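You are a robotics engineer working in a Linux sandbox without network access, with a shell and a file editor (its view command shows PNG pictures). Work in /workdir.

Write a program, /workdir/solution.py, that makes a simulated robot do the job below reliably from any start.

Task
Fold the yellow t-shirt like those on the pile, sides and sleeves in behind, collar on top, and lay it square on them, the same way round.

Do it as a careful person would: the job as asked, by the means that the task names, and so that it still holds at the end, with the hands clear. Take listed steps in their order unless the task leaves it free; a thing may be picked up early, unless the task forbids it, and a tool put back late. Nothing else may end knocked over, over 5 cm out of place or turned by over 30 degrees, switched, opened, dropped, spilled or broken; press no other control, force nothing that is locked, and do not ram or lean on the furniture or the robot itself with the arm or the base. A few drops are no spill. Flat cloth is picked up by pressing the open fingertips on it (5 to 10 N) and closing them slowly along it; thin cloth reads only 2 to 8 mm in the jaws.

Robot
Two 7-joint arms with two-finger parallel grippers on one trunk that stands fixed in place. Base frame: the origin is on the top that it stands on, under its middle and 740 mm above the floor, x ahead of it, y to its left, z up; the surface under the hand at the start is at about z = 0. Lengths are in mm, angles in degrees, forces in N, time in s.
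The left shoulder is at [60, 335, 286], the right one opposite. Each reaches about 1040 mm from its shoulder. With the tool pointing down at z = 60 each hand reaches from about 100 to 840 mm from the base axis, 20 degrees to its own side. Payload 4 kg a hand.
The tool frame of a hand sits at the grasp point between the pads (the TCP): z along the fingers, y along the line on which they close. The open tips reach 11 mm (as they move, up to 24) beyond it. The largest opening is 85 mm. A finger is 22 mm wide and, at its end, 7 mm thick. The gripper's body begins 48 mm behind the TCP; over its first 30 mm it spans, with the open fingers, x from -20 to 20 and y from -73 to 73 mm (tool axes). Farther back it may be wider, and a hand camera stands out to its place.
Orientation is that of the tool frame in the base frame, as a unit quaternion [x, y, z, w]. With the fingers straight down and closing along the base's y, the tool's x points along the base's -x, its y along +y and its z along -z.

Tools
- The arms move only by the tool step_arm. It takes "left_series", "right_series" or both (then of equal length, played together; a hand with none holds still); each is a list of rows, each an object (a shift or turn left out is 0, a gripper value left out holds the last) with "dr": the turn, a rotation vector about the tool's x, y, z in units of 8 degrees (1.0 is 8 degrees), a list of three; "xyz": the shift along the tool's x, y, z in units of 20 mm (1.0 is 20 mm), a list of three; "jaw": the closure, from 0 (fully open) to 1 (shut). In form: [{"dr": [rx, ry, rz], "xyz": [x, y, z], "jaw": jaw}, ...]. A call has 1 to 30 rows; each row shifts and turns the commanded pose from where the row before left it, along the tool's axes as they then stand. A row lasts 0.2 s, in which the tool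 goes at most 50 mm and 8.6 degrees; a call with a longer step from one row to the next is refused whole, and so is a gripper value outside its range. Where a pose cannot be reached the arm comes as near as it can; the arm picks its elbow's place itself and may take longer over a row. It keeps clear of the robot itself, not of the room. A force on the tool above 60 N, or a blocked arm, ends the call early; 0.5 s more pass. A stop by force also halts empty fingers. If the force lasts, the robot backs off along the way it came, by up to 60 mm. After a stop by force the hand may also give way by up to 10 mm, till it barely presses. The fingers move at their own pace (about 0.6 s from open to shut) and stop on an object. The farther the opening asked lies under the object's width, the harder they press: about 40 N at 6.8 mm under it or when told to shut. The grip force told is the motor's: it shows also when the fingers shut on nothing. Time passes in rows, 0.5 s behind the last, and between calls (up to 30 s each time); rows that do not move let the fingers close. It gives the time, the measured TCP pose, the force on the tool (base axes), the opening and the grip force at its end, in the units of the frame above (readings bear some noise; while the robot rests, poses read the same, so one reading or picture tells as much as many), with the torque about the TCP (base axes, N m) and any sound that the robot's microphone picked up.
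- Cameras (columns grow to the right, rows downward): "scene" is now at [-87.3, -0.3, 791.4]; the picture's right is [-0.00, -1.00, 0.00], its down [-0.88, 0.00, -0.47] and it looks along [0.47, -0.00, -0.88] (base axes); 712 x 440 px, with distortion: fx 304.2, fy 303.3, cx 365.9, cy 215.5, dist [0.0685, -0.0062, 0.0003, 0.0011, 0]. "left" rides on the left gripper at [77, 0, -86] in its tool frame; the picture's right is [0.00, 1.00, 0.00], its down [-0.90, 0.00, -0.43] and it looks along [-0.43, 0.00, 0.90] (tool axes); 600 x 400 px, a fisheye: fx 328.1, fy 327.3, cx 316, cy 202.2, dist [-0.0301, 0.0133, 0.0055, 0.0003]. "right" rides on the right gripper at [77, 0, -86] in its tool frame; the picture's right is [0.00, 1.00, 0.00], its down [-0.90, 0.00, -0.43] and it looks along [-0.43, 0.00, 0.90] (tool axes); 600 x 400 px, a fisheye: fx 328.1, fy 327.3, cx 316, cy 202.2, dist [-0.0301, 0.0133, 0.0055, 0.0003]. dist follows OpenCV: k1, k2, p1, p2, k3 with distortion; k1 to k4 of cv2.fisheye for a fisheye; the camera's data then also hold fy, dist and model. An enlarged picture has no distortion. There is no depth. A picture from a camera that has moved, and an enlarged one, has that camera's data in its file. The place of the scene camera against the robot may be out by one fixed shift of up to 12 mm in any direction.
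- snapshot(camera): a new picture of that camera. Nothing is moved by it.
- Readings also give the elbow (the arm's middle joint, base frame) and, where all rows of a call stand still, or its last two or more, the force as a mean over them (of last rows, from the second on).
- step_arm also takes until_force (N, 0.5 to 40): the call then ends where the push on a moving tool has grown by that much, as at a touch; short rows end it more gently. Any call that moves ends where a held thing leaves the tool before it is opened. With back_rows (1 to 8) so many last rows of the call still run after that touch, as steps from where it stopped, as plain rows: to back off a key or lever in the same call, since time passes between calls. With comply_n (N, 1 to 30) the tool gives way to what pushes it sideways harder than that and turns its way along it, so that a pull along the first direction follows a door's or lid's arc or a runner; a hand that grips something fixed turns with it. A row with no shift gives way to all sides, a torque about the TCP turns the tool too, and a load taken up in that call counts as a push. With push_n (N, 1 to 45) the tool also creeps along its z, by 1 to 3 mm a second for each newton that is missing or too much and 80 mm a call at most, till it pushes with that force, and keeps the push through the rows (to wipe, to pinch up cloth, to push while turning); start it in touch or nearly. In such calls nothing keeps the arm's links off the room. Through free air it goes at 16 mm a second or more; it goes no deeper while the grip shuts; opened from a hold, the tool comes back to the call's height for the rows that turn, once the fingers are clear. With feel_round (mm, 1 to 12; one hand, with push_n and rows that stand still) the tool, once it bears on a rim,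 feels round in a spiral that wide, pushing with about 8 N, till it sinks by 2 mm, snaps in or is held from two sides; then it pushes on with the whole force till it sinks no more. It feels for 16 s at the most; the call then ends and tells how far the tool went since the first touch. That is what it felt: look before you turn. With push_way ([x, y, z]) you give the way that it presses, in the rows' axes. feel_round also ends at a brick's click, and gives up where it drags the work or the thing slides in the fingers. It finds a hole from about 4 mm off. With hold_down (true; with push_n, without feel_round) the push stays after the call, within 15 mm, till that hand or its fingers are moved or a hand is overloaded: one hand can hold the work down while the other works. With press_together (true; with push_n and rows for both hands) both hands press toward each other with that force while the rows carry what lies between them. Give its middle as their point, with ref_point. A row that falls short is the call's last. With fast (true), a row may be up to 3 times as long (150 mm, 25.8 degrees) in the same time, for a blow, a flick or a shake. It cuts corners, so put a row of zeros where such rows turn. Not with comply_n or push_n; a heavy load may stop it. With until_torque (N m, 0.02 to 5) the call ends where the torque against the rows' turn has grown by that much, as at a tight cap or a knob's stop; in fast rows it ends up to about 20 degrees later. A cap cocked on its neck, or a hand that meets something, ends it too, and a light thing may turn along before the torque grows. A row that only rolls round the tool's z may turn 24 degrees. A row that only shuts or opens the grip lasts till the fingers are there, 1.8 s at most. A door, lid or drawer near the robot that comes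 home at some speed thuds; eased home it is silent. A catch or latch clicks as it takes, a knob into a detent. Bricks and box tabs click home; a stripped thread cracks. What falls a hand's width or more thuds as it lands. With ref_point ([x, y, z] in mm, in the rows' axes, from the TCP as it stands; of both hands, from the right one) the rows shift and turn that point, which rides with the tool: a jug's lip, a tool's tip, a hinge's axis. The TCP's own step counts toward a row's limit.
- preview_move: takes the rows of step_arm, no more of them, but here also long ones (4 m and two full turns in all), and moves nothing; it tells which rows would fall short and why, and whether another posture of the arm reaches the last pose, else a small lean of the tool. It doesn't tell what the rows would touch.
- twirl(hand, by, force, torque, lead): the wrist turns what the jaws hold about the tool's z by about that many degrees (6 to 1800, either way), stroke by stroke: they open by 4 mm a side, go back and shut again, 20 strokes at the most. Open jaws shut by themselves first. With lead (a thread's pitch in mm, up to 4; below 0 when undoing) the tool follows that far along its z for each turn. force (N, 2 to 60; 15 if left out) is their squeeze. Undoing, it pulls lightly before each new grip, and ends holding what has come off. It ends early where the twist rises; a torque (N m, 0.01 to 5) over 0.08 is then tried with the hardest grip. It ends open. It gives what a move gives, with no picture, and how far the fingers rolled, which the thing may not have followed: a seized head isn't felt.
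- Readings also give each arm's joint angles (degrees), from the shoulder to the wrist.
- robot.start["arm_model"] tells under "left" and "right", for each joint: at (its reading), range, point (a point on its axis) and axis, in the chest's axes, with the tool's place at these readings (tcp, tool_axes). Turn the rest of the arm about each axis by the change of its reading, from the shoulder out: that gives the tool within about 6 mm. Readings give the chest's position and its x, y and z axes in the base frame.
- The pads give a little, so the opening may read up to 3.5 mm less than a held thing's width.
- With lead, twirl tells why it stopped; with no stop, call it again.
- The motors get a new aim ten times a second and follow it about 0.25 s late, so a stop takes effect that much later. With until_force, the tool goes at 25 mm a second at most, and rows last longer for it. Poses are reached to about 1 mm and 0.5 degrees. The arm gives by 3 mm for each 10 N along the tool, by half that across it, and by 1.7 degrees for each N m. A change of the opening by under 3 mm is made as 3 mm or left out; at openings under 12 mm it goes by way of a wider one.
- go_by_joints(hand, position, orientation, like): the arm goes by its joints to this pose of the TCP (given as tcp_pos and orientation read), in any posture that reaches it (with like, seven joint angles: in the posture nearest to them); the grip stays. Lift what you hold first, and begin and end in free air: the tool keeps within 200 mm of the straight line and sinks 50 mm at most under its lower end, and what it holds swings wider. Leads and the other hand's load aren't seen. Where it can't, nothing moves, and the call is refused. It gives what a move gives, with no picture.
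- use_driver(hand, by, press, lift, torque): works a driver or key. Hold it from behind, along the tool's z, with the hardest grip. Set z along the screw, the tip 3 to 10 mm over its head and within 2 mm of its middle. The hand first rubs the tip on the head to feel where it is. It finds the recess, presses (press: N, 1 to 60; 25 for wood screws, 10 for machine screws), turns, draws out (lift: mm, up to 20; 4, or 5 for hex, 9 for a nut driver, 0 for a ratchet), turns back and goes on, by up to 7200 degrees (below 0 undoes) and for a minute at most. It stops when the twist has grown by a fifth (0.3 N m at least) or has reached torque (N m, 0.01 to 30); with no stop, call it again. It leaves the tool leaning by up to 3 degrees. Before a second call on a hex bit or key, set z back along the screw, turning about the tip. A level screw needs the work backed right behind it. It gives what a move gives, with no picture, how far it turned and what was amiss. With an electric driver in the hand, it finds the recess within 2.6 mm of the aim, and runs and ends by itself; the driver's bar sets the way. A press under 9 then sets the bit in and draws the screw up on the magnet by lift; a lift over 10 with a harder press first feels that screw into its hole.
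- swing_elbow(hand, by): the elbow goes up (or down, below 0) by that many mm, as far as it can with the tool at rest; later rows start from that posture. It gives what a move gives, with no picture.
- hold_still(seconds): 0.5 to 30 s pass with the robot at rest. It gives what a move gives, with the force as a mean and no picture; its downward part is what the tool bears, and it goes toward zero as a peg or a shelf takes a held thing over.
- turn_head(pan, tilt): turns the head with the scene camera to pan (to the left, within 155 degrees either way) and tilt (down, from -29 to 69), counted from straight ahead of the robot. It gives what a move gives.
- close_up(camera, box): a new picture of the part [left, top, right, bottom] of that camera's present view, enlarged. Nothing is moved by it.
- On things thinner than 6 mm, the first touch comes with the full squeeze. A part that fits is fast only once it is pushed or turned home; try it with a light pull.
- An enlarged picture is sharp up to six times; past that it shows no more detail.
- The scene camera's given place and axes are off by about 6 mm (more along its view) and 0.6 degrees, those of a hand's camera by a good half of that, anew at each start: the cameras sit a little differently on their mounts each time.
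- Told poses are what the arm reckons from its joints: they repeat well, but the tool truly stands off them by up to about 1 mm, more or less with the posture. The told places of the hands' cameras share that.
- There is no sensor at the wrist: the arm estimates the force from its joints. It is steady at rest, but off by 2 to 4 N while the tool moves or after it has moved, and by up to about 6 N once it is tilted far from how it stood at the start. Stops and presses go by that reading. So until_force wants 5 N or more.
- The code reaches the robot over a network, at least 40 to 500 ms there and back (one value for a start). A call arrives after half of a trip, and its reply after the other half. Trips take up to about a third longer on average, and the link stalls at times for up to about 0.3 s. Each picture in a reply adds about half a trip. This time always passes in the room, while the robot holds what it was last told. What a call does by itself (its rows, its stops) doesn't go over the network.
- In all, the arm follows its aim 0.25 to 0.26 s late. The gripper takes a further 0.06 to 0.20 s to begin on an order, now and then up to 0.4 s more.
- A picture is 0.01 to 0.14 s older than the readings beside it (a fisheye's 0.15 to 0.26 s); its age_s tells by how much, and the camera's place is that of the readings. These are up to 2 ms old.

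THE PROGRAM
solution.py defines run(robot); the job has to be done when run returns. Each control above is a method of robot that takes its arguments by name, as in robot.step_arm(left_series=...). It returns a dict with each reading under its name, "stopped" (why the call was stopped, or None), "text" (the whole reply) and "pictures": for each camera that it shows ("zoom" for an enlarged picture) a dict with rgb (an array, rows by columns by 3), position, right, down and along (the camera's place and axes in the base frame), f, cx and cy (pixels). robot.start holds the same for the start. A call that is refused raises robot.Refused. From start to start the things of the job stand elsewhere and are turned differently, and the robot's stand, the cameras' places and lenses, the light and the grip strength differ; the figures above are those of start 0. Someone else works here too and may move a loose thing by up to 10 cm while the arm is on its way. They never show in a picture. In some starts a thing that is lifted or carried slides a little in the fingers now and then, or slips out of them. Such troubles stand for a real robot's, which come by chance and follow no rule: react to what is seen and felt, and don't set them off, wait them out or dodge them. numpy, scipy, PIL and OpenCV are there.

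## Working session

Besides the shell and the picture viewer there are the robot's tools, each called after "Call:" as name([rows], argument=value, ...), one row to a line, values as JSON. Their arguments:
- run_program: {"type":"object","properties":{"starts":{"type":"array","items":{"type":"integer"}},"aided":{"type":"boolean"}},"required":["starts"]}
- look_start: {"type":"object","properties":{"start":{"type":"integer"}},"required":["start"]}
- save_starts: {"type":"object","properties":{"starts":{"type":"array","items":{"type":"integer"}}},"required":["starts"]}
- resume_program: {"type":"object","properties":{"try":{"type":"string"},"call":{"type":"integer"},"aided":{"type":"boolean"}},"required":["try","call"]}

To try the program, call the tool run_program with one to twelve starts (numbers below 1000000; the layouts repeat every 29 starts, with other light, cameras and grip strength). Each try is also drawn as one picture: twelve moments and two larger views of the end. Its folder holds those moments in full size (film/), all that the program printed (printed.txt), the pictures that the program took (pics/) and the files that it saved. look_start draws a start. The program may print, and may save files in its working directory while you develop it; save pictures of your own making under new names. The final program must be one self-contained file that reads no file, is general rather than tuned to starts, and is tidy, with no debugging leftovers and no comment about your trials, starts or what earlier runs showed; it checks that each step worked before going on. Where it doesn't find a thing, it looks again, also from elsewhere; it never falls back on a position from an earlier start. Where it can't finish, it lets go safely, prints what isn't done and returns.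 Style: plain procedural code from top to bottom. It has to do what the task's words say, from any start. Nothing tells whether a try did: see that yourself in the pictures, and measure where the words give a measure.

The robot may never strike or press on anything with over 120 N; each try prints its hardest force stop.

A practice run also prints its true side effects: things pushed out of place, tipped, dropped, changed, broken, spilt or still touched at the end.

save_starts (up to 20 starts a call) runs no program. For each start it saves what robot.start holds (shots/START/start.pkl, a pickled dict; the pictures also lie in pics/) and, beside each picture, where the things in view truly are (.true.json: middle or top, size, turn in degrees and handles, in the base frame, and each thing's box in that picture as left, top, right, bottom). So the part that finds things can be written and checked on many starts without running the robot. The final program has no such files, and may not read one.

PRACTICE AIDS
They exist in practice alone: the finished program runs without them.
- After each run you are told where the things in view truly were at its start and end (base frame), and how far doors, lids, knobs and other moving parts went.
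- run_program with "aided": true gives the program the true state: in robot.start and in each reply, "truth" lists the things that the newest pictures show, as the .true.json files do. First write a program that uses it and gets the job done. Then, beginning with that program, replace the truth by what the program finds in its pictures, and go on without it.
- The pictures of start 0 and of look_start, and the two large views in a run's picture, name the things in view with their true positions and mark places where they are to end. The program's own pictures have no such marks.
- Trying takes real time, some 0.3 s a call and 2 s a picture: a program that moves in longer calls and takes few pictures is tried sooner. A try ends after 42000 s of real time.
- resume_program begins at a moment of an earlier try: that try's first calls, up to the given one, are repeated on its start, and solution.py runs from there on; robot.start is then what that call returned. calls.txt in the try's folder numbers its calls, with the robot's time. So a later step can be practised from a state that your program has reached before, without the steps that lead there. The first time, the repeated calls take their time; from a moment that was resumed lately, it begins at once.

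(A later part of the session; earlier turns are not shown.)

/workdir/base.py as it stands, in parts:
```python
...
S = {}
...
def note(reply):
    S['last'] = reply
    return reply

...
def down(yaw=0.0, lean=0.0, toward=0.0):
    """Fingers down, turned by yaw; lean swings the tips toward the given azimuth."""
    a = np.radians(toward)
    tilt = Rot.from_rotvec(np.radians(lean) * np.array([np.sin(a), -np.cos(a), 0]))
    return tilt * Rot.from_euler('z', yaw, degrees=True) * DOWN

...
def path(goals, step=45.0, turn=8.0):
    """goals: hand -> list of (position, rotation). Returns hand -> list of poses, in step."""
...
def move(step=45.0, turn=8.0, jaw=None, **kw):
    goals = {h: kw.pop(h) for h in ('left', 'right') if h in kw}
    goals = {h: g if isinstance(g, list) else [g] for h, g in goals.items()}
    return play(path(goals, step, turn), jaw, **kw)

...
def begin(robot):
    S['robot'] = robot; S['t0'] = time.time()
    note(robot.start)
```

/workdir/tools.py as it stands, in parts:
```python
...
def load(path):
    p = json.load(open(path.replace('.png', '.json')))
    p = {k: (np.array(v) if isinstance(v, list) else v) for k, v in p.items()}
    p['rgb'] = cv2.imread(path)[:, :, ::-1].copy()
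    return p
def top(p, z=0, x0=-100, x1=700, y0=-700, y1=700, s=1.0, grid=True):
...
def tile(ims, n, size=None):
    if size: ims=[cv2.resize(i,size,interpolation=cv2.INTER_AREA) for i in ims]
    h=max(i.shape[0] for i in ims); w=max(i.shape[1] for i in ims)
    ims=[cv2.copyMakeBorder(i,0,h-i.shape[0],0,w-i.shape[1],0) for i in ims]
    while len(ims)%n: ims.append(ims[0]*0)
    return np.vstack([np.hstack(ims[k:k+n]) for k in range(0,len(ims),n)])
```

View /workdir/runs/004_start0/film.png

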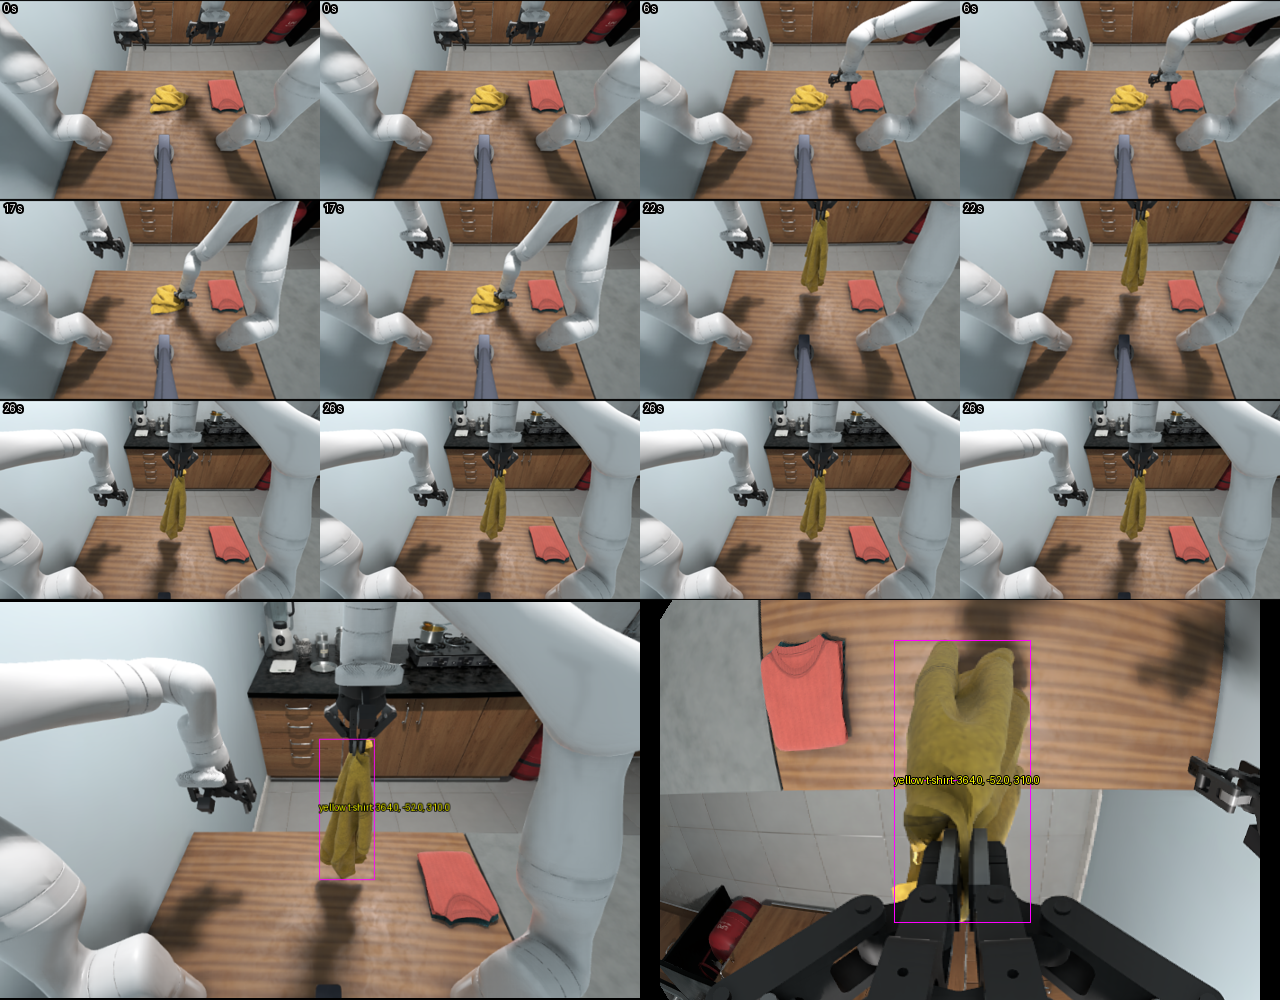

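```bash
cd /workdir; python3 - <<'E'
from tools import *
d='runs/004_start0/pics/'
cv2.imwrite('v/a.jpg',tile([cv2.imread(d+f) for f in ('001_zoom.png','002_zoom.png','004_right.png','005_left.png')],2),[1,92])
E
```

```text
(no output)
```

View /workdir/v/a.jpg

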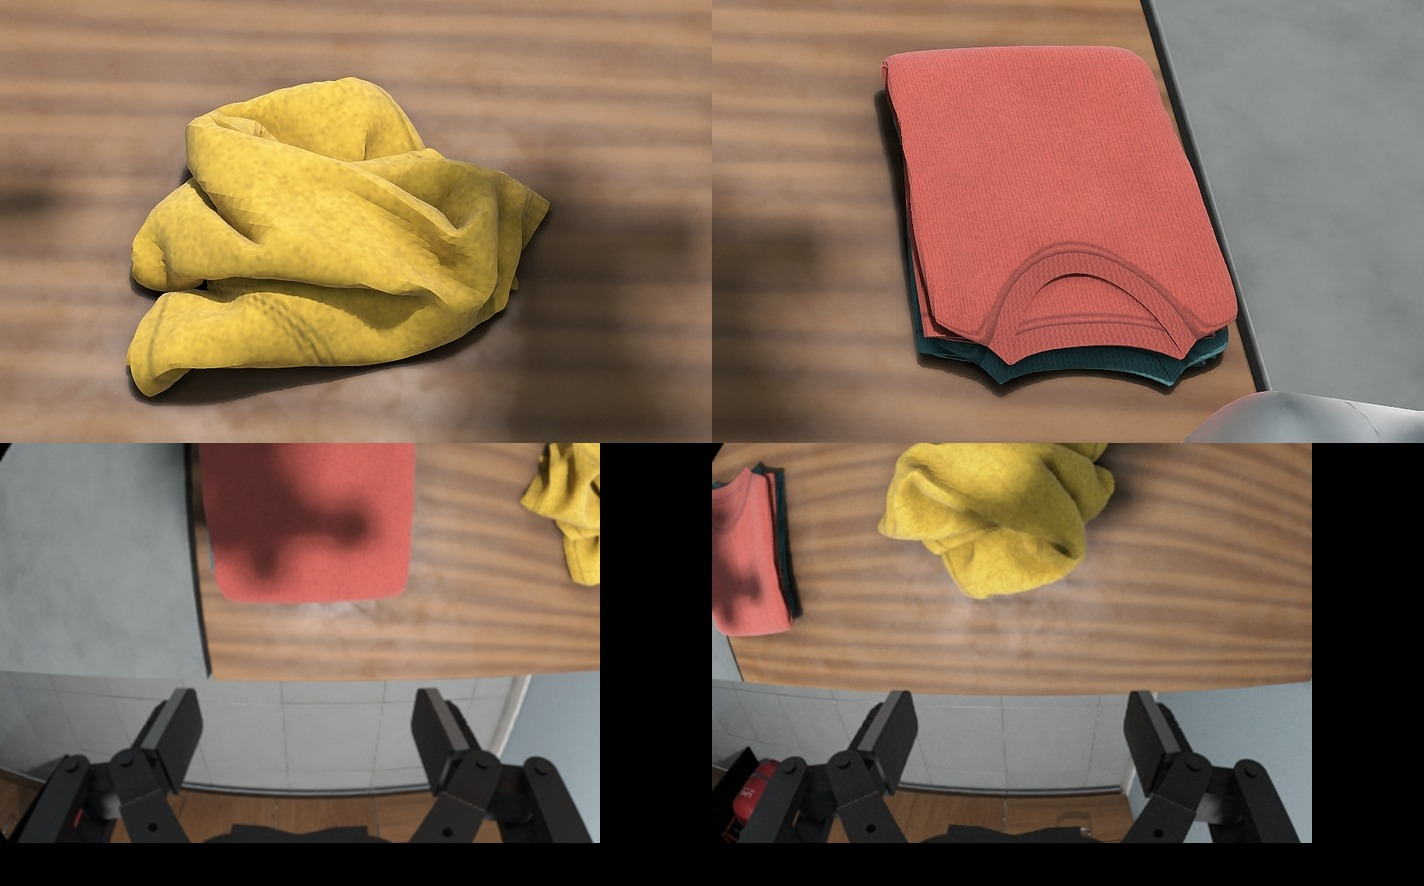

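Call:
run_program(starts=[0,3], aided=true)

```text
start 0: the program ran to its end; ended at 56 s after 23 calls; force stops 0; side effects: tee is still touched; picture: runs/005_start0/film.png
truly, at the start (base frame, mm): yellow t-shirt middle [316.0, -20.0, 26.0], its own corners (two of the hem, then the upper outer ends) [[299.0, -13.0, 1.0], [329.0, -72.0, 1.0], [348.0, -110.0, 5.0], [255.0, 57.0, 1.0]], the middle of its top edge [309.0, -135.0, 1.0], 24% lying open; folded red t-shirt middle [345.0, -381.0, 31.0], turned 91.0 degrees; folded teal t-shirt middle [335.0, -385.0, 10.0], turned 89.0 degrees
truly, at the end (base frame, mm): yellow t-shirt middle [212.0, -7.0, 18.0], its own corners (two of the hem, then the upper outer ends) [[225.0, 160.0, 2.0], [195.0, 114.0, 25.0], [313.0, -118.0, 10.0], [380.0, -85.0, 7.0]], the middle of its top edge [190.0, -109.0, 28.0], 37% lying open; folded red t-shirt middle [345.0, -381.0, 31.0], turned 91.0 degrees; folded teal t-shirt middle [335.0, -385.0, 10.0], turned 89.0 degrees
=[]
     left [297.8, -34.2, 23.2] F [-1.6, 1.3, 12.7] gap 56.0 2.9 elb [56.0, -12.0, 531.0] J [92.0, 53.6, 56.9, 110.2, -59.5, 52.2, -90.6]
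     right [342.1, -259.5, 90.2] F [-0.3, 0.0, 0.4] gap 4.4 6.9 elb [190.9, -240.9, 676.0] J [36.2, 21.7, 27.9, 133.2, -20.1, 28.8, 7.9]
     {'centre': [284.0, -168.0, 27.0], 'corners': [[367.0, -260.0, 64.0], [313.0, -13.0, 5.0], [229.0, -55.0, 2.0], [268.0, -274.0, 15.0]], 'top_z': 102.0, 'own_corners': [[267.0, -59.0, 1.0], [312.0, -75.0, 2.0], [333.0, -168.0, 3.0], [332.0, -171.0, 4.0]], 'lies_open': 0.22, 'neck': [351.0, -251.0, 52.0]}
[pinched] t=48.8 real=847 stop=None pics=[]
     left [297.1, -34.3, 28.0] F [-1.7, -1.2, 6.1] gap 6.0 14.4 elb [53.0, -9.9, 534.1] J [92.6, 53.1, 57.4, 110.3, -58.8, 52.2, -91.0]
     right [342.1, -259.4, 90.2] F [-0.3, -0.1, 0.5] gap 4.4 6.9 elb [190.9, -240.9, 676.0] J [36.2, 21.7, 27.9, 133.2, -20.1, 28.8, 7.9]
     {'centre': [288.0, -167.0, 27.0], 'corners': [[367.0, -260.0, 64.0], [299.0, -3.0, 8.0], [252.0, -48.0, 2.0], [265.0, -271.0, 17.0]], 'top_z': 102.0, 'own_corners': [[287.0, -62.0, 1.0], [324.0, -73.0, 2.0], [333.0, -168.0, 3.0], [333.0, -171.0, 4.0]], 'lies_open': 0.22, 'neck': [350.0, -253.0, 50.0]}
D 237.83155804055943
[two] t=52.4 real=967 stop=None pics=[]
     left [437.9, 116.9, 329.3] F [-0.6, 0.7, 2.5] gap 5.2 39.9 elb [133.0, 186.1, 674.9] J [65.9, 21.8, 54.1, 83.3, -17.3, 83.8, -12.1]
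     right [439.7, -119.8, 329.6] F [1.4, 1.0, -1.0] gap 4.4 6.8 elb [148.9, -229.9, 685.0] J [50.8, 18.1, 31.1, 82.7, -9.4, 81.9, -19.6]
     {'centre': [410.0, -5.0, 237.0], 'corners': [[465.0, -120.0, 303.0], [471.0, 120.0, 312.0], [384.0, 121.0, 274.0], [393.0, -118.0, 258.0]], 'top_z': 347.0, 'own_corners': [[419.0, 150.0, 205.0], [450.0, 117.0, 292.0], [453.0, -105.0, 155.0], [410.0, -84.0, 53.0]], 'lies_open': 0.16, 'neck': [450.0, -111.0, 292.0]}
[laid two] t=55.6 real=1090 stop=None pics=[]
     left [180.9, 119.0, 59.6] F [-0.8, -0.5, 1.9] gap 4.8 39.9 elb [80.1, 150.0, 665.9] J [85.5, 25.0, 33.0, 143.3, -41.1, 20.2, -15.9]
     right [181.4, -118.7, 59.6] F [-0.1, -0.3, -0.7] gap 4.4 7.2 elb [119.0, -173.8, 671.9] J [71.3, 23.1, 14.6, 142.9, -21.4, 15.6, -37.2]
     {'centre': [212.0, -7.0, 18.0], 'corners': [[380.0, -85.0, 7.0], [218.0, 164.0, 9.0], [134.0, 110.0, 38.0], [202.0, -158.0, 19.0]], 'top_z': 79.0, 'own_corners': [[225.0, 160.0, 2.0], [195.0, 114.0, 25.0], [313.0, -118.0, 10.0], [380.0, -85.0, 7.0]], 'lies_open': 0.37, 'neck': [190.0, -108.0, 28.0]}

start 3: the program ran to its end; ended at 59 s after 23 calls; force stops 0; side effects: tee is still touched; picture: runs/005_start3/film.png
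truly, at the start (base frame, mm): yellow t-shirt middle [279.0, 152.0, 26.0], its own corners (two of the hem, then the upper outer ends) [[263.0, 162.0, 1.0], [285.0, 99.0, 1.0], [300.0, 60.0, 5.0], [228.0, 237.0, 1.0]], the middle of its top edge [258.0, 39.0, 1.0], 24% lying open; folded red t-shirt middle [345.0, -281.0, 31.0], turned 91.0 degrees; folded teal t-shirt middle [335.0, -285.0, 10.0], turned 89.0 degrees
truly, at the end (base frame, mm): yellow t-shirt middle [232.0, -5.0, 17.0], its own corners (two of the hem, then the upper outer ends) [[219.0, 162.0, 2.0], [275.0, 164.0, 3.0], [285.0, -19.0, 39.0], [388.0, -96.0, 13.0]], the middle of its top edge [187.0, -153.0, 27.0], 40% lying open; folded red t-shirt middle [345.0, -281.0, 31.0], turned 91.0 degrees; folded teal t-shirt middle [335.0, -285.0, 10.0], turned 89.0 degrees
one pics=[]
     left [313.7, -6.2, 22.5] F [-1.7, 0.9, 6.9] gap 56.1 1.9 elb [275.1, 152.9, 601.1] J [40.6, 41.7, -17.5, 111.1, 22.9, 30.2, 13.2]
     right [340.7, -258.9, 90.4] F [-2.6, 0.8, 0.7] gap 3.3 34.7 elb [188.8, -233.0, 674.0] J [39.1, 22.1, 32.3, 133.7, -24.4, 29.5, 12.5]
     {'centre': [290.0, -155.0, 43.0], 'corners': [[355.0, -259.0, 75.0], [339.0, 6.0, 2.0], [237.0, 5.0, 21.0], [240.0, -252.0, 78.0]], 'top_z': 107.0, 'own_corners': [[240.0, -1.0, 2.0], [295.0, -71.0, 2.0], [333.0, -121.0, 29.0], [343.0, -165.0, 6.0]], 'lies_open': 0.23, 'neck': [333.0, -240.0, 59.0]}
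[pinched] t=49.8 real=895 stop=None pics=[]
     left [314.2, -5.9, 27.1] F [-0.6, -0.7, 4.6] gap 6.8 12.3 elb [274.1, 156.1, 604.0] J [40.4, 41.2, -17.8, 110.9, 22.6, 31.2, 13.4]
     right [340.7, -258.9, 90.4] F [-2.3, 0.7, 0.7] gap 3.3 34.9 elb [188.8, -233.0, 674.0] J [39.1, 22.1, 32.3, 133.7, -24.4, 29.5, 12.5]
     {'centre': [290.0, -154.0, 43.0], 'corners': [[355.0, -259.0, 75.0], [316.0, 10.0, 23.0], [242.0, 12.0, 10.0], [240.0, -252.0, 78.0]], 'top_z': 107.0, 'own_corners': [[246.0, 8.0, 2.0], [296.0, -70.0, 2.0], [333.0, -119.0, 31.0], [343.0, -165.0, 6.0]], 'lies_open': 0.22, 'neck': [333.0, -240.0, 59.0]}
D 262.14145036601894
[two] t=53.6 real=1018 stop=None pics=[]
     left [438.9, 130.5, 326.9] F [0.8, -1.4, -1.2] gap 5.9 9.7 elb [170.1, 283.0, 689.0] J [25.8, 16.6, -2.3, 83.0, 0.6, 80.6, -28.2]
     right [439.7, -131.8, 329.5] F [-1.2, 0.9, 0.6] gap 3.3 34.7 elb [143.0, -223.0, 684.0] J [55.0, 18.2, 38.7, 83.8, -11.2, 82.2, -16.3]
     {'centre': [434.0, 0.0, 229.0], 'corners': [[467.0, 158.0, 233.0], [403.0, 139.0, 231.0], [395.0, -133.0, 308.0], [446.0, -170.0, 228.0]], 'top_z': 330.0, 'own_corners': [[429.0, 159.0, 222.0], [455.0, 164.0, 226.0], [492.0, -8.0, 199.0], [425.0, -69.0, 46.0]], 'lies_open': 0.18, 'neck': [440.0, -150.0, 281.0]}
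[laid two] t=57.4 real=1142 stop=None pics=[]
     left [181.3, 130.7, 58.1] F [0.9, -1.9, -0.6] gap 5.9 9.6 elb [160.0, 200.0, 673.0] J [54.5, 23.0, -4.5, 143.9, 6.6, 13.5, -65.1]
     right [179.9, -131.3, 60.2] F [-0.9, 1.4, -0.7] gap 3.3 35.2 elb [111.9, -175.0, 674.1] J [73.3, 22.6, 18.9, 144.8, -27.7, 15.5, -28.9]
     {'centre': [232.0, -5.0, 17.0], 'corners': [[396.0, -88.0, 13.0], [275.0, 164.0, 3.0], [162.0, 128.0, 49.0], [207.0, -200.0, 9.0]], 'top_z': 64.0, 'own_corners': [[219.0, 162.0, 2.0], [275.0, 164.0, 3.0], [285.0, -19.0, 39.0], [388.0, -96.0, 13.0]], 'lies_open': 0.4, 'neck': [187.0, -153.0, 27.0]}
```

```bash
cd /workdir; awk '{printf "%s ", $1}' v/load.txt; echo; cut -c1-230 runs/005_start0/printed.txt | grep -v centre | head -60; ls -l --time-style=full-iso runs/005_start*/film.png; ls runs/005_start0/pics
```

```text
0.00 0.00 0.00 0.00 0.00 0.00 0.00 0.00 0.07 0.06 0.05 0.04 0.04 0.03 0.02 0.02 0.02 0.01 0.01 0.01 0.09 0.07 0.06 0.05 0.04 0.04 0.03 0.02 0.02 0.02 0.01 0.01 0.01 0.01 0.01 0.00 0.00 0.00 0.00 0.00 0.00 0.00 0.00 0.00 0.00 0.00 0.00 0.00 0.00 0.00 0.00 0.00 0.00 0.00 0.00 0.00 0.00 0.00 0.00 0.00 
[home] t=18.0 real=36 stop=None pics=[]
     left [399.9, 259.6, 249.9] F [-1.3, 0.7, 1.2] gap 85.2 0.1 elb [127.0, 327.0, 701.0] J [7.5, 9.2, -4.8, 107.6, 1.0, 63.1, -12.7]
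     right [400.0, -259.7, 249.5] F [0.3, 0.5, -0.9] gap 85.2 0.0 elb [128.9, -323.9, 700.9] J [9.1, 9.4, -2.9, 107.4, 0.7, 63.4, -12.2]
tip [ 337.68139478 -138.87179335] [-0.22303783  0.97480979]
[over] t=20.6 real=47 stop=None pics=[]
     left [400.0, 259.6, 249.9] F [-1.2, 0.7, 1.3] gap 85.2 0.1 elb [127.0, 327.0, 701.0] J [7.5, 9.3, -4.8, 107.6, 1.0, 63.1, -12.7]
     right [338.3, -138.7, 130.0] F [0.7, -0.7, -0.8] gap 55.2 0.1 elb [127.9, -178.0, 672.2] J [68.2, 22.7, 43.7, 122.9, -22.7, 42.3, -87.3]
[pressed] t=22.2 real=63 stop=None pics=[]
     left [399.9, 259.6, 250.0] F [-1.3, 0.7, 1.3] gap 85.2 0.1 elb [127.0, 327.0, 701.0] J [7.4, 9.2, -4.8, 107.6, 1.0, 63.1, -12.7]
     right [337.4, -137.9, 22.2] F [0.3, 0.3, 2.5] gap 55.2 0.4 elb [217.9, -132.0, 621.9] J [52.7, 36.6, 25.6, 128.1, -41.8, 23.6, -69.3]
[pinched] t=29.2 real=258 stop=None pics=[]
     left [399.9, 259.6, 250.0] F [-1.3, 0.6, 1.2] gap 85.2 0.1 elb [127.0, 327.0, 701.0] J [7.5, 9.2, -4.8, 107.6, 1.0, 63.1, -12.7]
     right [336.8, -137.8, 26.4] F [-0.4, 0.4, 6.0] gap 4.8 7.8 elb [216.2, -134.9, 624.8] J [52.8, 36.0, 26.1, 127.9, -41.2, 24.6, -69.5]
[hang] t=32.5 real=343 stop=None pics=[]
     left [399.6, 330.6, 250.4] F [0.8, -1.3, 0.1] gap 85.2 0.1 elb [119.0, 336.0, 701.9] J [-0.6, 8.0, -0.5, 108.9, 0.2, 62.9, -0.1]
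     right [337.1, 63.8, 486.3] F [1.4, -1.0, -1.4] gap 4.4 6.8 elb [152.9, -144.0, 652.0] J [65.2, 29.1, 27.5, 35.4, -14.1, 117.8, -47.3]
[laid] t=36.6 real=458 stop=None pics=[]
     left [399.6, 330.6, 250.3] F [0.9, -1.4, 0.0] gap 85.2 0.0 elb [119.0, 336.0, 701.9] J [-0.6, 8.1, -0.5, 108.9, 0.2, 62.9, 0.0]
     right [342.0, -259.4, 90.2] F [-0.2, 0.0, 0.5] gap 4.4 6.7 elb [190.9, -240.9, 676.0] J [36.3, 21.7, 27.9, 133.3, -20.1, 28.7, 7.9]
tip [296.97442031 -34.15023465] [-0.05517016 -0.99847697]
[over] t=40.3 real=554 stop=None pics=[]
     left [297.4, -33.7, 131.2] F [-0.3, -1.0, -0.6] gap 55.2 0.2 elb [28.1, 35.9, 585.0] J [98.1, 43.9, 67.7, 105.5, -46.1, 63.7, -99.6]
     right [342.1, -259.4, 90.2] F [-0.2, 0.0, 0.4] gap 4.4 7.1 elb [190.9, -240.9, 676.0] J [36.2, 21.7, 27.9, 133.2, -20.1, 28.8, 7.9]
[pressed] t=41.9 real=596 stop=None pics=[]
     left [297.8, -34.2, 23.2] F [-1.6, 1.3, 12.7] gap 56.0 2.9 elb [56.0, -12.0, 531.0] J [92.0, 53.6, 56.9, 110.2, -59.5, 52.2, -90.6]
     right [342.1, -259.5, 90.2] F [-0.3, 0.0, 0.4] gap 4.4 6.9 elb [190.9, -240.9, 676.0] J [36.2, 21.7, 27.9, 133.2, -20.1, 28.8, 7.9]
[pinched] t=48.8 real=847 stop=None pics=[]
     left [297.1, -34.3, 28.0] F [-1.7, -1.2, 6.1] gap 6.0 14.4 elb [53.0, -9.9, 534.1] J [92.6, 53.1, 57.4, 110.3, -58.8, 52.2, -91.0]
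     right [342.1, -259.4, 90.2] F [-0.3, -0.1, 0.5] gap 4.4 6.9 elb [190.9, -240.9, 676.0] J [36.2, 21.7, 27.9, 133.2, -20.1, 28.8, 7.9]
D 237.83155804055943
[two] t=52.4 real=967 stop=None pics=[]
     left [437.9, 116.9, 329.3] F [-0.6, 0.7, 2.5] gap 5.2 39.9 elb [133.0, 186.1, 674.9] J [65.9, 21.8, 54.1, 83.3, -17.3, 83.8, -12.1]
     right [439.7, -119.8, 329.6] F [1.4, 1.0, -1.0] gap 4.4 6.8 elb [148.9, -229.9, 685.0] J [50.8, 18.1, 31.1, 82.7, -9.4, 81.9, -19.6]
[laid two] t=55.6 real=1090 stop=None pics=[]
     left [180.9, 119.0, 59.6] F [-0.8, -0.5, 1.9] gap 4.8 39.9 elb [80.1, 150.0, 665.9] J [85.5, 25.0, 33.0, 143.3, -41.1, 20.2, -15.9]
     right [181.4, -118.7, 59.6] F [-0.1, -0.3, -0.7] gap 4.4 7.2 elb [119.0, -173.8, 671.9] J [71.3, 23.1, 14.6, 142.9, -21.4, 15.6, -37.2]
-rw-r--r-- 1 agent agent 1463139 1970-01-01 00:00:00.000000000 +0000 runs/005_start0/film.png
-rw-r--r-- 1 agent agent 1486914 1970-01-01 00:00:00.000000000 +0000 runs/005_start3/film.png
000_left.json
000_left.png
000_right.json
000_right.png
000_scene.json
000_scene.png
006_left.json
006_left.png
007_right.json
007_right.png
008_scene.json
008_scene.png
009_zoom.json
009_zoom.png
015_scene.json
015_scene.png
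017_scene.json
017_scene.png
018_zoom.json
018_zoom.png
025_scene.json
025_scene.png
027_scene.json
027_scene.png
028_zoom.json
028_zoom.png
```

View /workdir/runs/005_start0/film.png

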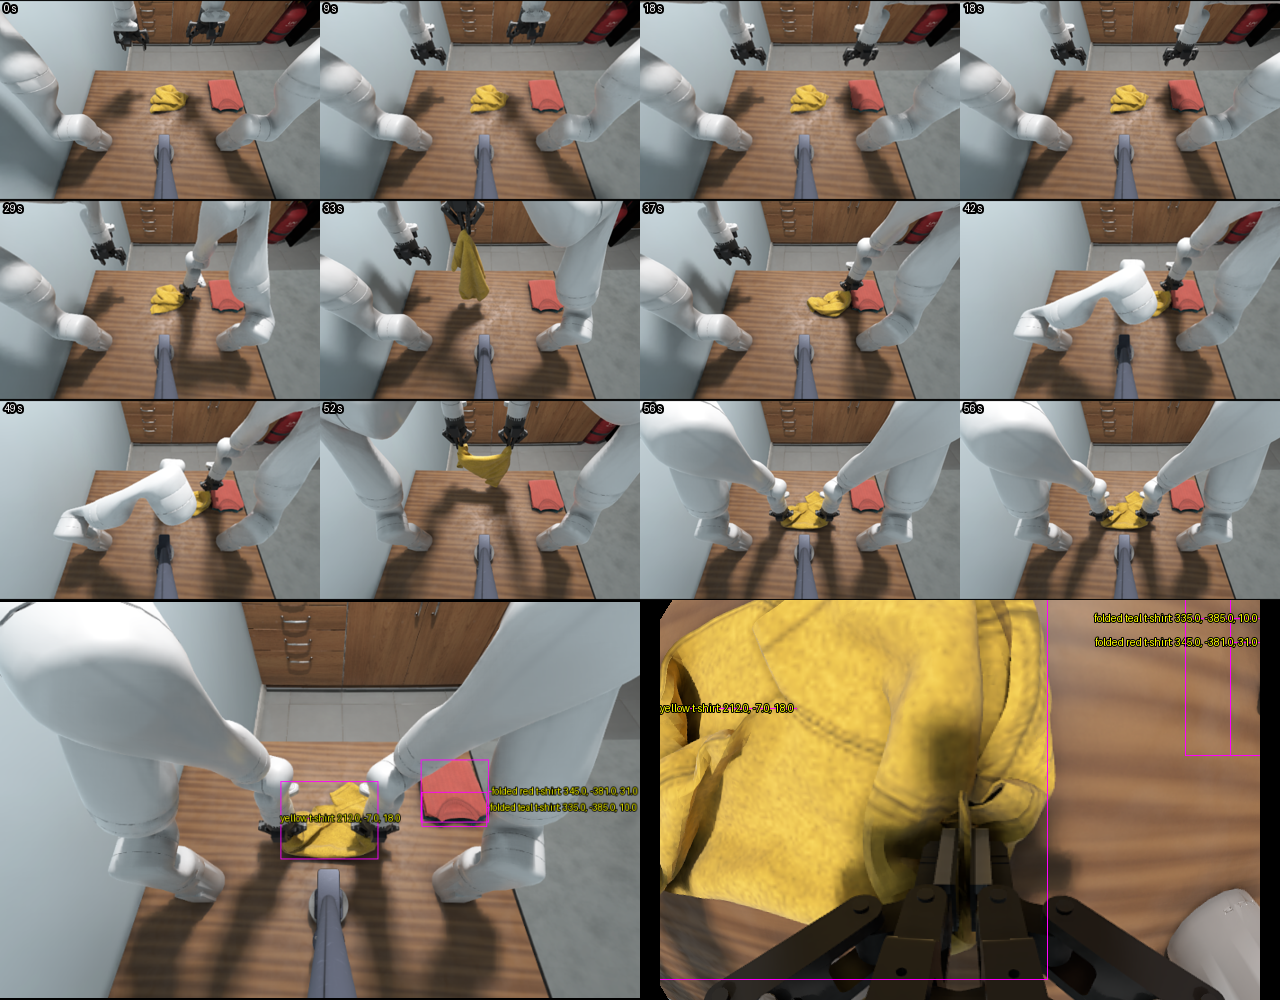

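```bash
cd /workdir; python3 - <<'E'
from tools import *
ims=[]
for s in (0,3):
    d=f'runs/005_start{s}/pics/'
    for f in ('015_scene.png','018_zoom.png','028_zoom.png'):
        ims.append(cv2.imread(d+f))
cv2.imwrite('v/a.jpg',tile([ims[i] for i in (0,3,1,4,2,5)],2),[1,90])
E
```

```text
[ WARN:0@0.042] global loadsave.cpp:275 findDecoder imread_('runs/005_start3/pics/015_scene.png'): can't open/read file: check file path/integrity
[ WARN:0@0.042] global loadsave.cpp:275 findDecoder imread_('runs/005_start3/pics/018_zoom.png'): can't open/read file: check file path/integrity
[ WARN:0@0.042] global loadsave.cpp:275 findDecoder imread_('runs/005_start3/pics/028_zoom.png'): can't open/read file: check file path/integrity
Traceback (most recent call last):
  File "<stdin>", line 7, in <module>
  File "/workdir/tools.py", line 35, in tile
    h=max(i.shape[0] for i in ims); w=max(i.shape[1] for i in ims)
  File "/workdir/tools.py", line 35, in <genexpr>
    h=max(i.shape[0] for i in ims); w=max(i.shape[1] for i in ims)
          ^^^^^^^
AttributeError: 'NoneType' object has no attribute 'shape'
```

View /workdir/v/a.jpg

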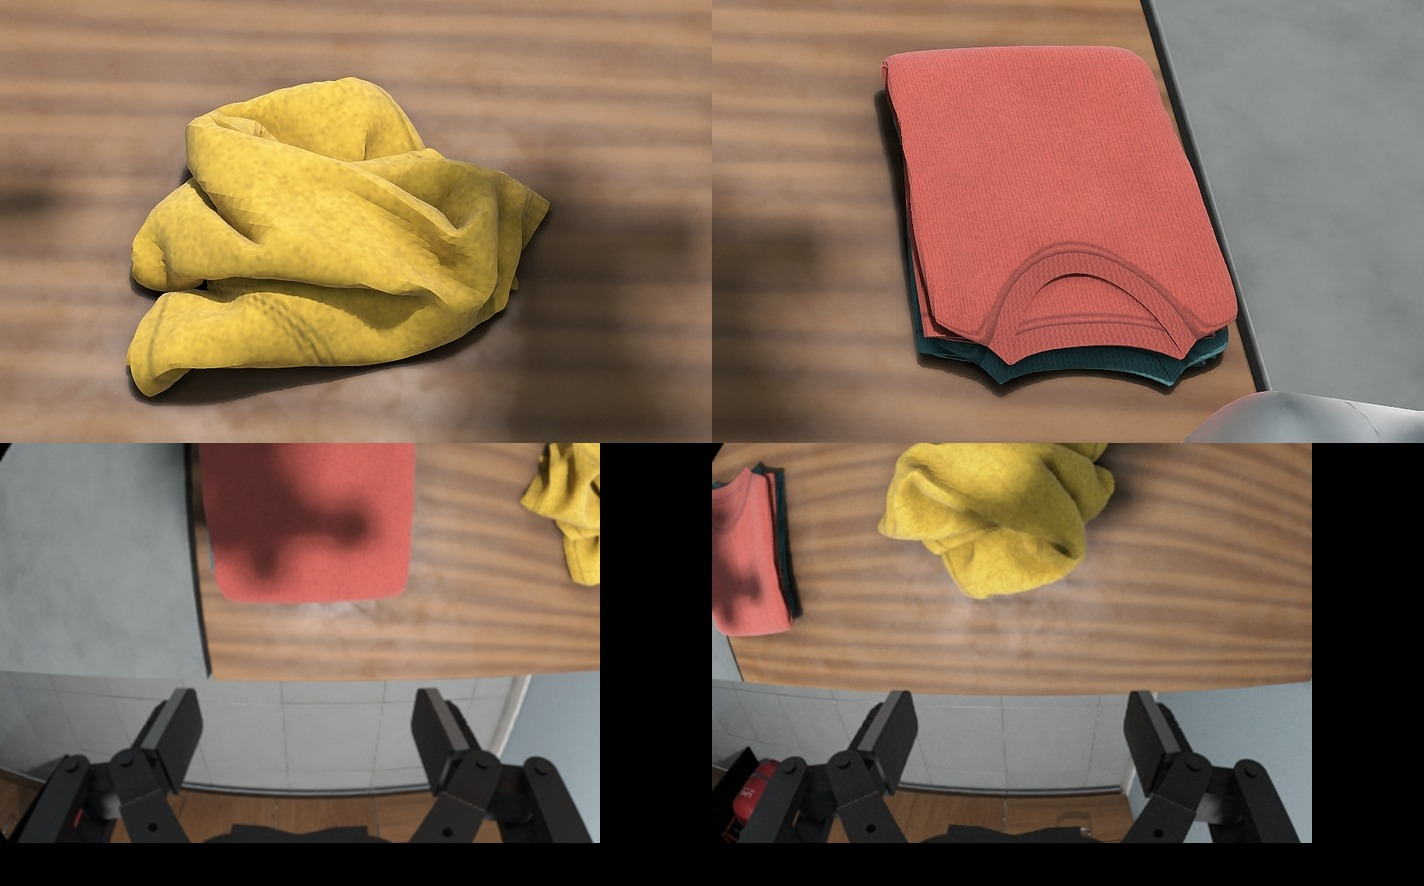

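```bash
cd /workdir; cat > mont.py <<'E'
"""mont.py ncol width  run:kind:idx,idx ...   (idx into the sorted list of that kind; 'all')"""
import sys
from tools import *
n,w=int(sys.argv[1]),int(sys.argv[2]); ims=[]
for a in sys.argv[3:]:
    run,kind,idx=a.split(':')
    for d in sorted(glob.glob('runs/'+run),key=lambda d:(d.split('_')[0],int(''.join(c for c in d.split('start')[1].split('_')[0] if c.isdigit()) or 0))):
        tv=kind.endswith('T'); k=kind.rstrip('T')
        fs=sorted(glob.glob(f'{d}/film/*.png')) if k=='film' else sorted(glob.glob(f'{d}/pics/*_{k}.png')) if k in('scene','zoom','left','right','*') else sorted(glob.glob(f'{d}/**/{k}*.*g',recursive=True))
        for i in (range(len(fs)) if idx=='all' else map(int,idx.split(','))):
            try: f=fs[i]
            except IndexError: continue
            im=top(load(f),z=5,x0=40,x1=600,y0=-500,y1=450,s=1) if tv else cv2.imread(f)
            im=cv2.resize(im,(w,int(im.shape[0]*w/im.shape[1])),interpolation=cv2.INTER_AREA)
            t=d[5:].replace('start','s')+' '+os.path.basename(f)[:-4]
            cv2.putText(im,t,(4,im.shape[0]-6),0,.5,(0,0,0),3);cv2.putText(im,t,(4,im.shape[0]-6),0,.5,(255,255,255),1)
            ims.append(im)
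cv2.imwrite('v/a.jpg',tile(ims,n),[1,88]); print(len(ims))
E
python3 mont.py 2 712 '005*:scene:2' '005*:zoom:1' '005*:zoom:2'
```

```text
6
```

View /workdir/v/a.jpg

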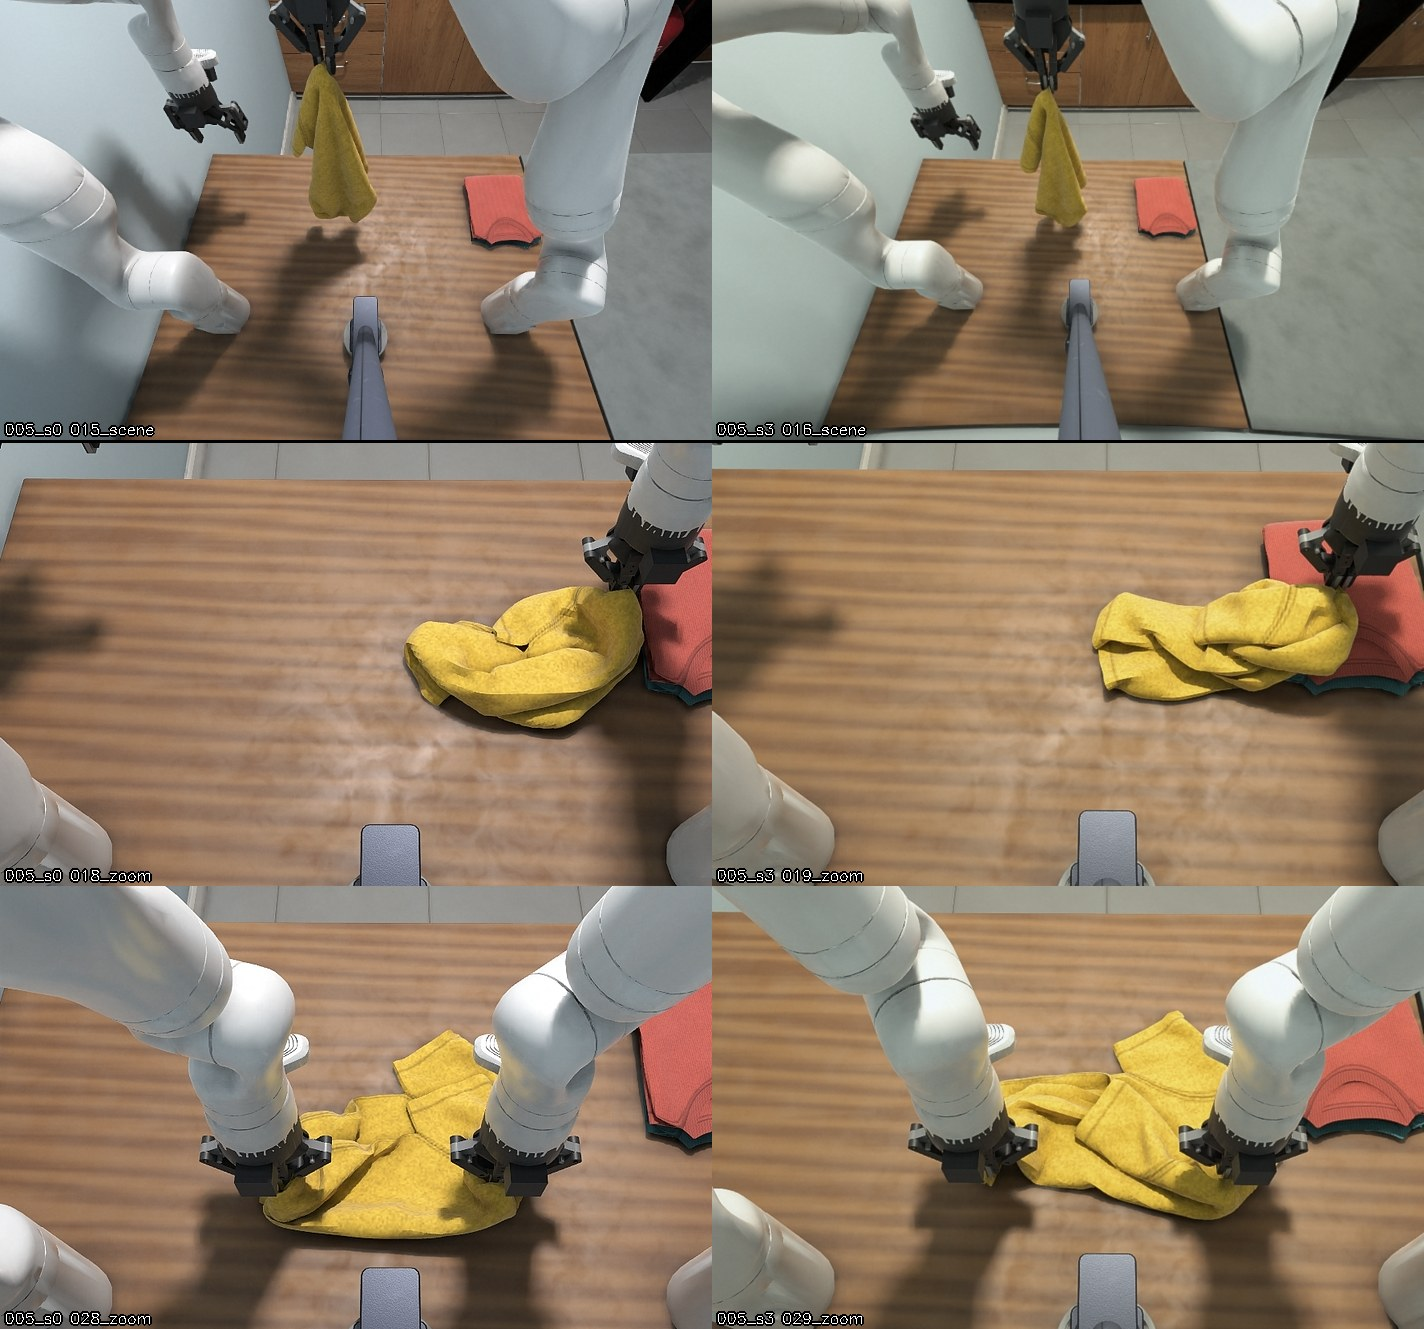

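```bash
cd /workdir; cat > exp.py <<'E'
def st(tag,hs=('left',)):
    r=S['last']; dt=r['t']-S.get('tp',0); S['tp']=r['t']
    for h in hs:
        print(f"{tag:22s} dt={dt:.1f}",h[0],r[h+'_tcp_pos'],'gap',r[h+'_finger_gap'],'F',r[h+'_wrist_force'],'elb',r[h+'_elbow'],'J',r[h+'_joint angles'],(r['stopped'] or '')[:150])
def run(robot):
    begin(robot)
    note(robot.turn_head(pan=0,tilt=62))
    for h,s in (('left',1),('right',-1)):
        note(robot.go_by_joints(hand=h, position=[400,s*260,250], orientation=down(180).as_quat().tolist(), like=[0,20,0,100,0,60,0])); st('home',[h])
    note(robot.step_arm(left_series=[{}])); st('one empty row')
    note(robot.step_arm(left_series=[{'jaw':1}])); st('shut')
    note(robot.step_arm(left_series=[{'jaw':.35}])); st('open')
    note(robot.step_arm(left_series=[{'jaw':j,'xyz':[0,0,-.05]} for j in (.5,.65,.8,1)])); st('shut 4 rows 1mm')
    note(robot.step_arm(left_series=[{'jaw':.35,'xyz':[0,0,.2]}])); st('open moving')
    note(robot.step_arm(left_series=[{'jaw':j,'xyz':[0,0,-.015]} for j in (.5,.65,.8,1)])); st('shut 4 rows .3mm')
    note(robot.step_arm(left_series=[{'jaw':.35}],right_series=[{'xyz':[0,0,.2]}])); st('open other moving')
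    note(robot.step_arm(left_series=[{'dr':[0,0,3]}]*3)); st('roll +72')
    note(robot.step_arm(left_series=[{'dr':[0,0,-3]}]*6)); st('roll -144')
    note(robot.step_arm(left_series=[{'dr':[0,0,3]}]*3)); st('roll +72')
    move(left=(None,down(250))); st('yaw 250 slow')
    note(robot.swing_elbow(hand='left',by=100)); st('swing up')
    move(left=(None,down(180))); st('yaw 180 slow')
    note(robot.swing_elbow(hand='left',by=100)); st('swing up')
    move(left=([400,260,150],None)); st('down100')
    move(left=([400,260,450],None)); st('up300')
    move(left=([400,260,150],None),step=140,fast=True); st('down300 fast')
    move(left=([340,100,150],None)); st('to center')
    move(left=([340,-230,560],down(180,55,-90)),right=([400,-420,200],None)); st('lean far',('left','right'))
    robot.snapshot(camera='scene')
    move(left=([340,260,120],down(180,25,-90))); st('laid')
    move(left=([340,400,120],down(180,0,-90))); st('left far')
    robot.snapshot(camera='scene')
    move(left=([200,230,110],down(180))); st('near')
    move(left=([190,230,60],down(180,20,120))); st('near lean')
    robot.snapshot(camera='scene')
    move(left=([350,150,250],down(180))); st('back')
    move(left=([250,50,250],down(180,20,180))); st('look mast')
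    robot.snapshot(camera='left')
    move(left=([420,70,200],down(180)),right=([420,-70,200],down(180))); st('close 140',('left','right'))
    move(left=([420,50,200],down(180)),right=([420,-50,200],down(180))); st('close 100',('left','right'))
    move(left=([420,100,200],down(180)),right=([420,-100,200],down(180)));
    move(left=(None,down(90)),right=(None,down(270))); st('yaw 90',('left','right'))
    robot.snapshot(camera='scene')
    move(left=([420,50,200],None),right=([420,-50,200],None)); st('close 100',('left','right'))
    move(left=([345,-310,130],None),right=([345,-450,130],None)); st('over pile',('left','right'))
    move(left=([230,-310,130],None),right=([230,-450,130],None)); st('over pile near',('left','right'))
    robot.snapshot(camera='scene')
E
cat base.py exp.py > solution.py
```

```text
(no output)
```

Call:
run_program(starts=[0])

```text
start 0: the program ran to its end; ended at 80 s after 41 calls; force stops 0; side effects: none; picture: runs/006_start0/film.png
truly, at the start (base frame, mm): yellow t-shirt middle [316.0, -20.0, 26.0], its own corners (two of the hem, then the upper outer ends) [[299.0, -13.0, 1.0], [329.0, -72.0, 1.0], [348.0, -110.0, 5.0], [255.0, 57.0, 1.0]], the middle of its top edge [309.0, -135.0, 1.0], 24% lying open; folded red t-shirt middle [345.0, -381.0, 31.0], turned 91.0 degrees; folded teal t-shirt middle [335.0, -385.0, 10.0], turned 89.0 degrees
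truly, at the end (base frame, mm): yellow t-shirt middle [316.0, -20.0, 26.0], its own corners (two of the hem, then the upper outer ends) [[299.0, -13.0, 1.0], [329.0, -72.0, 1.0], [348.0, -110.0, 5.0], [255.0, 57.0, 1.0]], the middle of its top edge [309.0, -135.0, 1.0], 24% lying open; folded red t-shirt middle [345.0, -381.0, 31.0], turned 91.0 degrees; folded teal t-shirt middle [335.0, -385.0, 10.0], turned 89.0 degrees
           dt=1.3 l [249.3, 48.8, 250.2] gap 54.8 F [-0.7, -0.7, 0.2] elb [221.9, 302.0, 673.0] J [12.2, 23.6, -43.7, 98.7, -0.1, 75.3, -55.2] 
close 140              dt=2.4 l [420.9, 69.4, 199.9] gap 54.8 F [-0.8, 0.9, 0.4] elb [257.0, 296.0, 655.9] J [11.8, 28.9, -35.3, 95.2, 18.2, 61.7, -52.3] 
close 140              dt=2.4 r [419.6, -69.4, 200.6] gap 85.2 F [0.6, -0.5, -0.3] elb [212.0, -243.0, 667.9] J [31.6, 24.7, -6.3, 95.8, 3.3, 59.8, -38.8] 
close 100              dt=0.7 l [423.4, 64.9, 197.7] gap 54.0 F [1.0, 27.1, 2.6] elb [258.2, 298.1, 656.1] J [11.1, 29.0, -35.4, 95.6, 17.3, 59.9, -52.1] 
close 100              dt=0.7 r [422.6, -65.6, 197.9] gap 83.6 F [-1.2, -26.9, -2.6] elb [214.0, -249.0, 668.8] J [29.5, 24.6, -7.1, 96.7, 1.1, 57.6, -36.9] 
yaw 90                 dt=3.8 l [417.6, 91.7, 203.2] gap 54.8 F [-1.1, 14.2, 2.0] elb [291.1, 363.9, 635.9] J [-6.2, 34.5, -60.4, 98.8, 32.2, 64.3, 26.8] 
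yaw 90                 dt=3.8 r [419.9, -93.0, 201.9] gap 85.2 F [1.6, -14.7, -2.7] elb [234.2, -298.1, 668.0] J [12.3, 25.2, -28.0, 98.3, 11.7, 59.0, 45.8] 
close 100              dt=3.8 l [414.8, 83.9, 193.8] gap 54.8 F [0.8, 0.5, 0.6] elb [300.0, 365.1, 629.9] J [-6.4, 35.9, -60.6, 99.3, 31.7, 62.5, 26.4] stopped in row 1 (right hand): the arm was blocked (hand on the other arm); the commanded pose is now the measured one
close 100              dt=3.8 r [422.0, -110.4, 201.5] gap 85.2 F [2.4, -1.0, -0.3] elb [408.8, -418.0, 505.0] J [-12.2, 59.5, -94.4, 97.2, 58.6, 91.4, 3.0] stopped in row 1 (right hand): the arm was blocked (hand on the other arm); the commanded pose is now the measured one
over pile              dt=3.1 l [369.1, -303.0, 143.9] gap 54.8 F [-3.7, 0.1, -3.9] elb [303.2, 50.0, 484.9] J [50.1, 62.3, -42.3, 44.4, 36.8, 74.1, 9.7] stopped in row 10 (left hand): the arm was blocked (hand on the other arm); the commanded pose is now the measured one
over pile              dt=3.1 r [346.9, -466.9, 142.7] gap 85.2 F [-0.3, -0.1, -1.9] elb [156.0, -727.8, 384.9] J [-74.5, 77.3, -109.8, 117.6, 62.9, 98.3, 35.7] stopped in row 10 (left hand): the arm was blocked (hand on the other arm); the commanded pose is now the measured one
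over pile near         dt=1.4 l [248.2, -302.7, 138.4] gap 54.8 F [10.6, 20.2, 0.2] elb [265.9, 54.9, 527.9] J [54.4, 55.4, -42.5, 63.1, 37.2, 63.2, -8.9] 
over pile near         dt=1.4 r [227.1, -457.0, 127.2] gap 85.2 F [-10.7, -21.2, -0.3] elb [47.0, -742.8, 368.1] J [-89.8, 79.5, -119.3, 137.1, 56.4, 95.7, 31.9]
```

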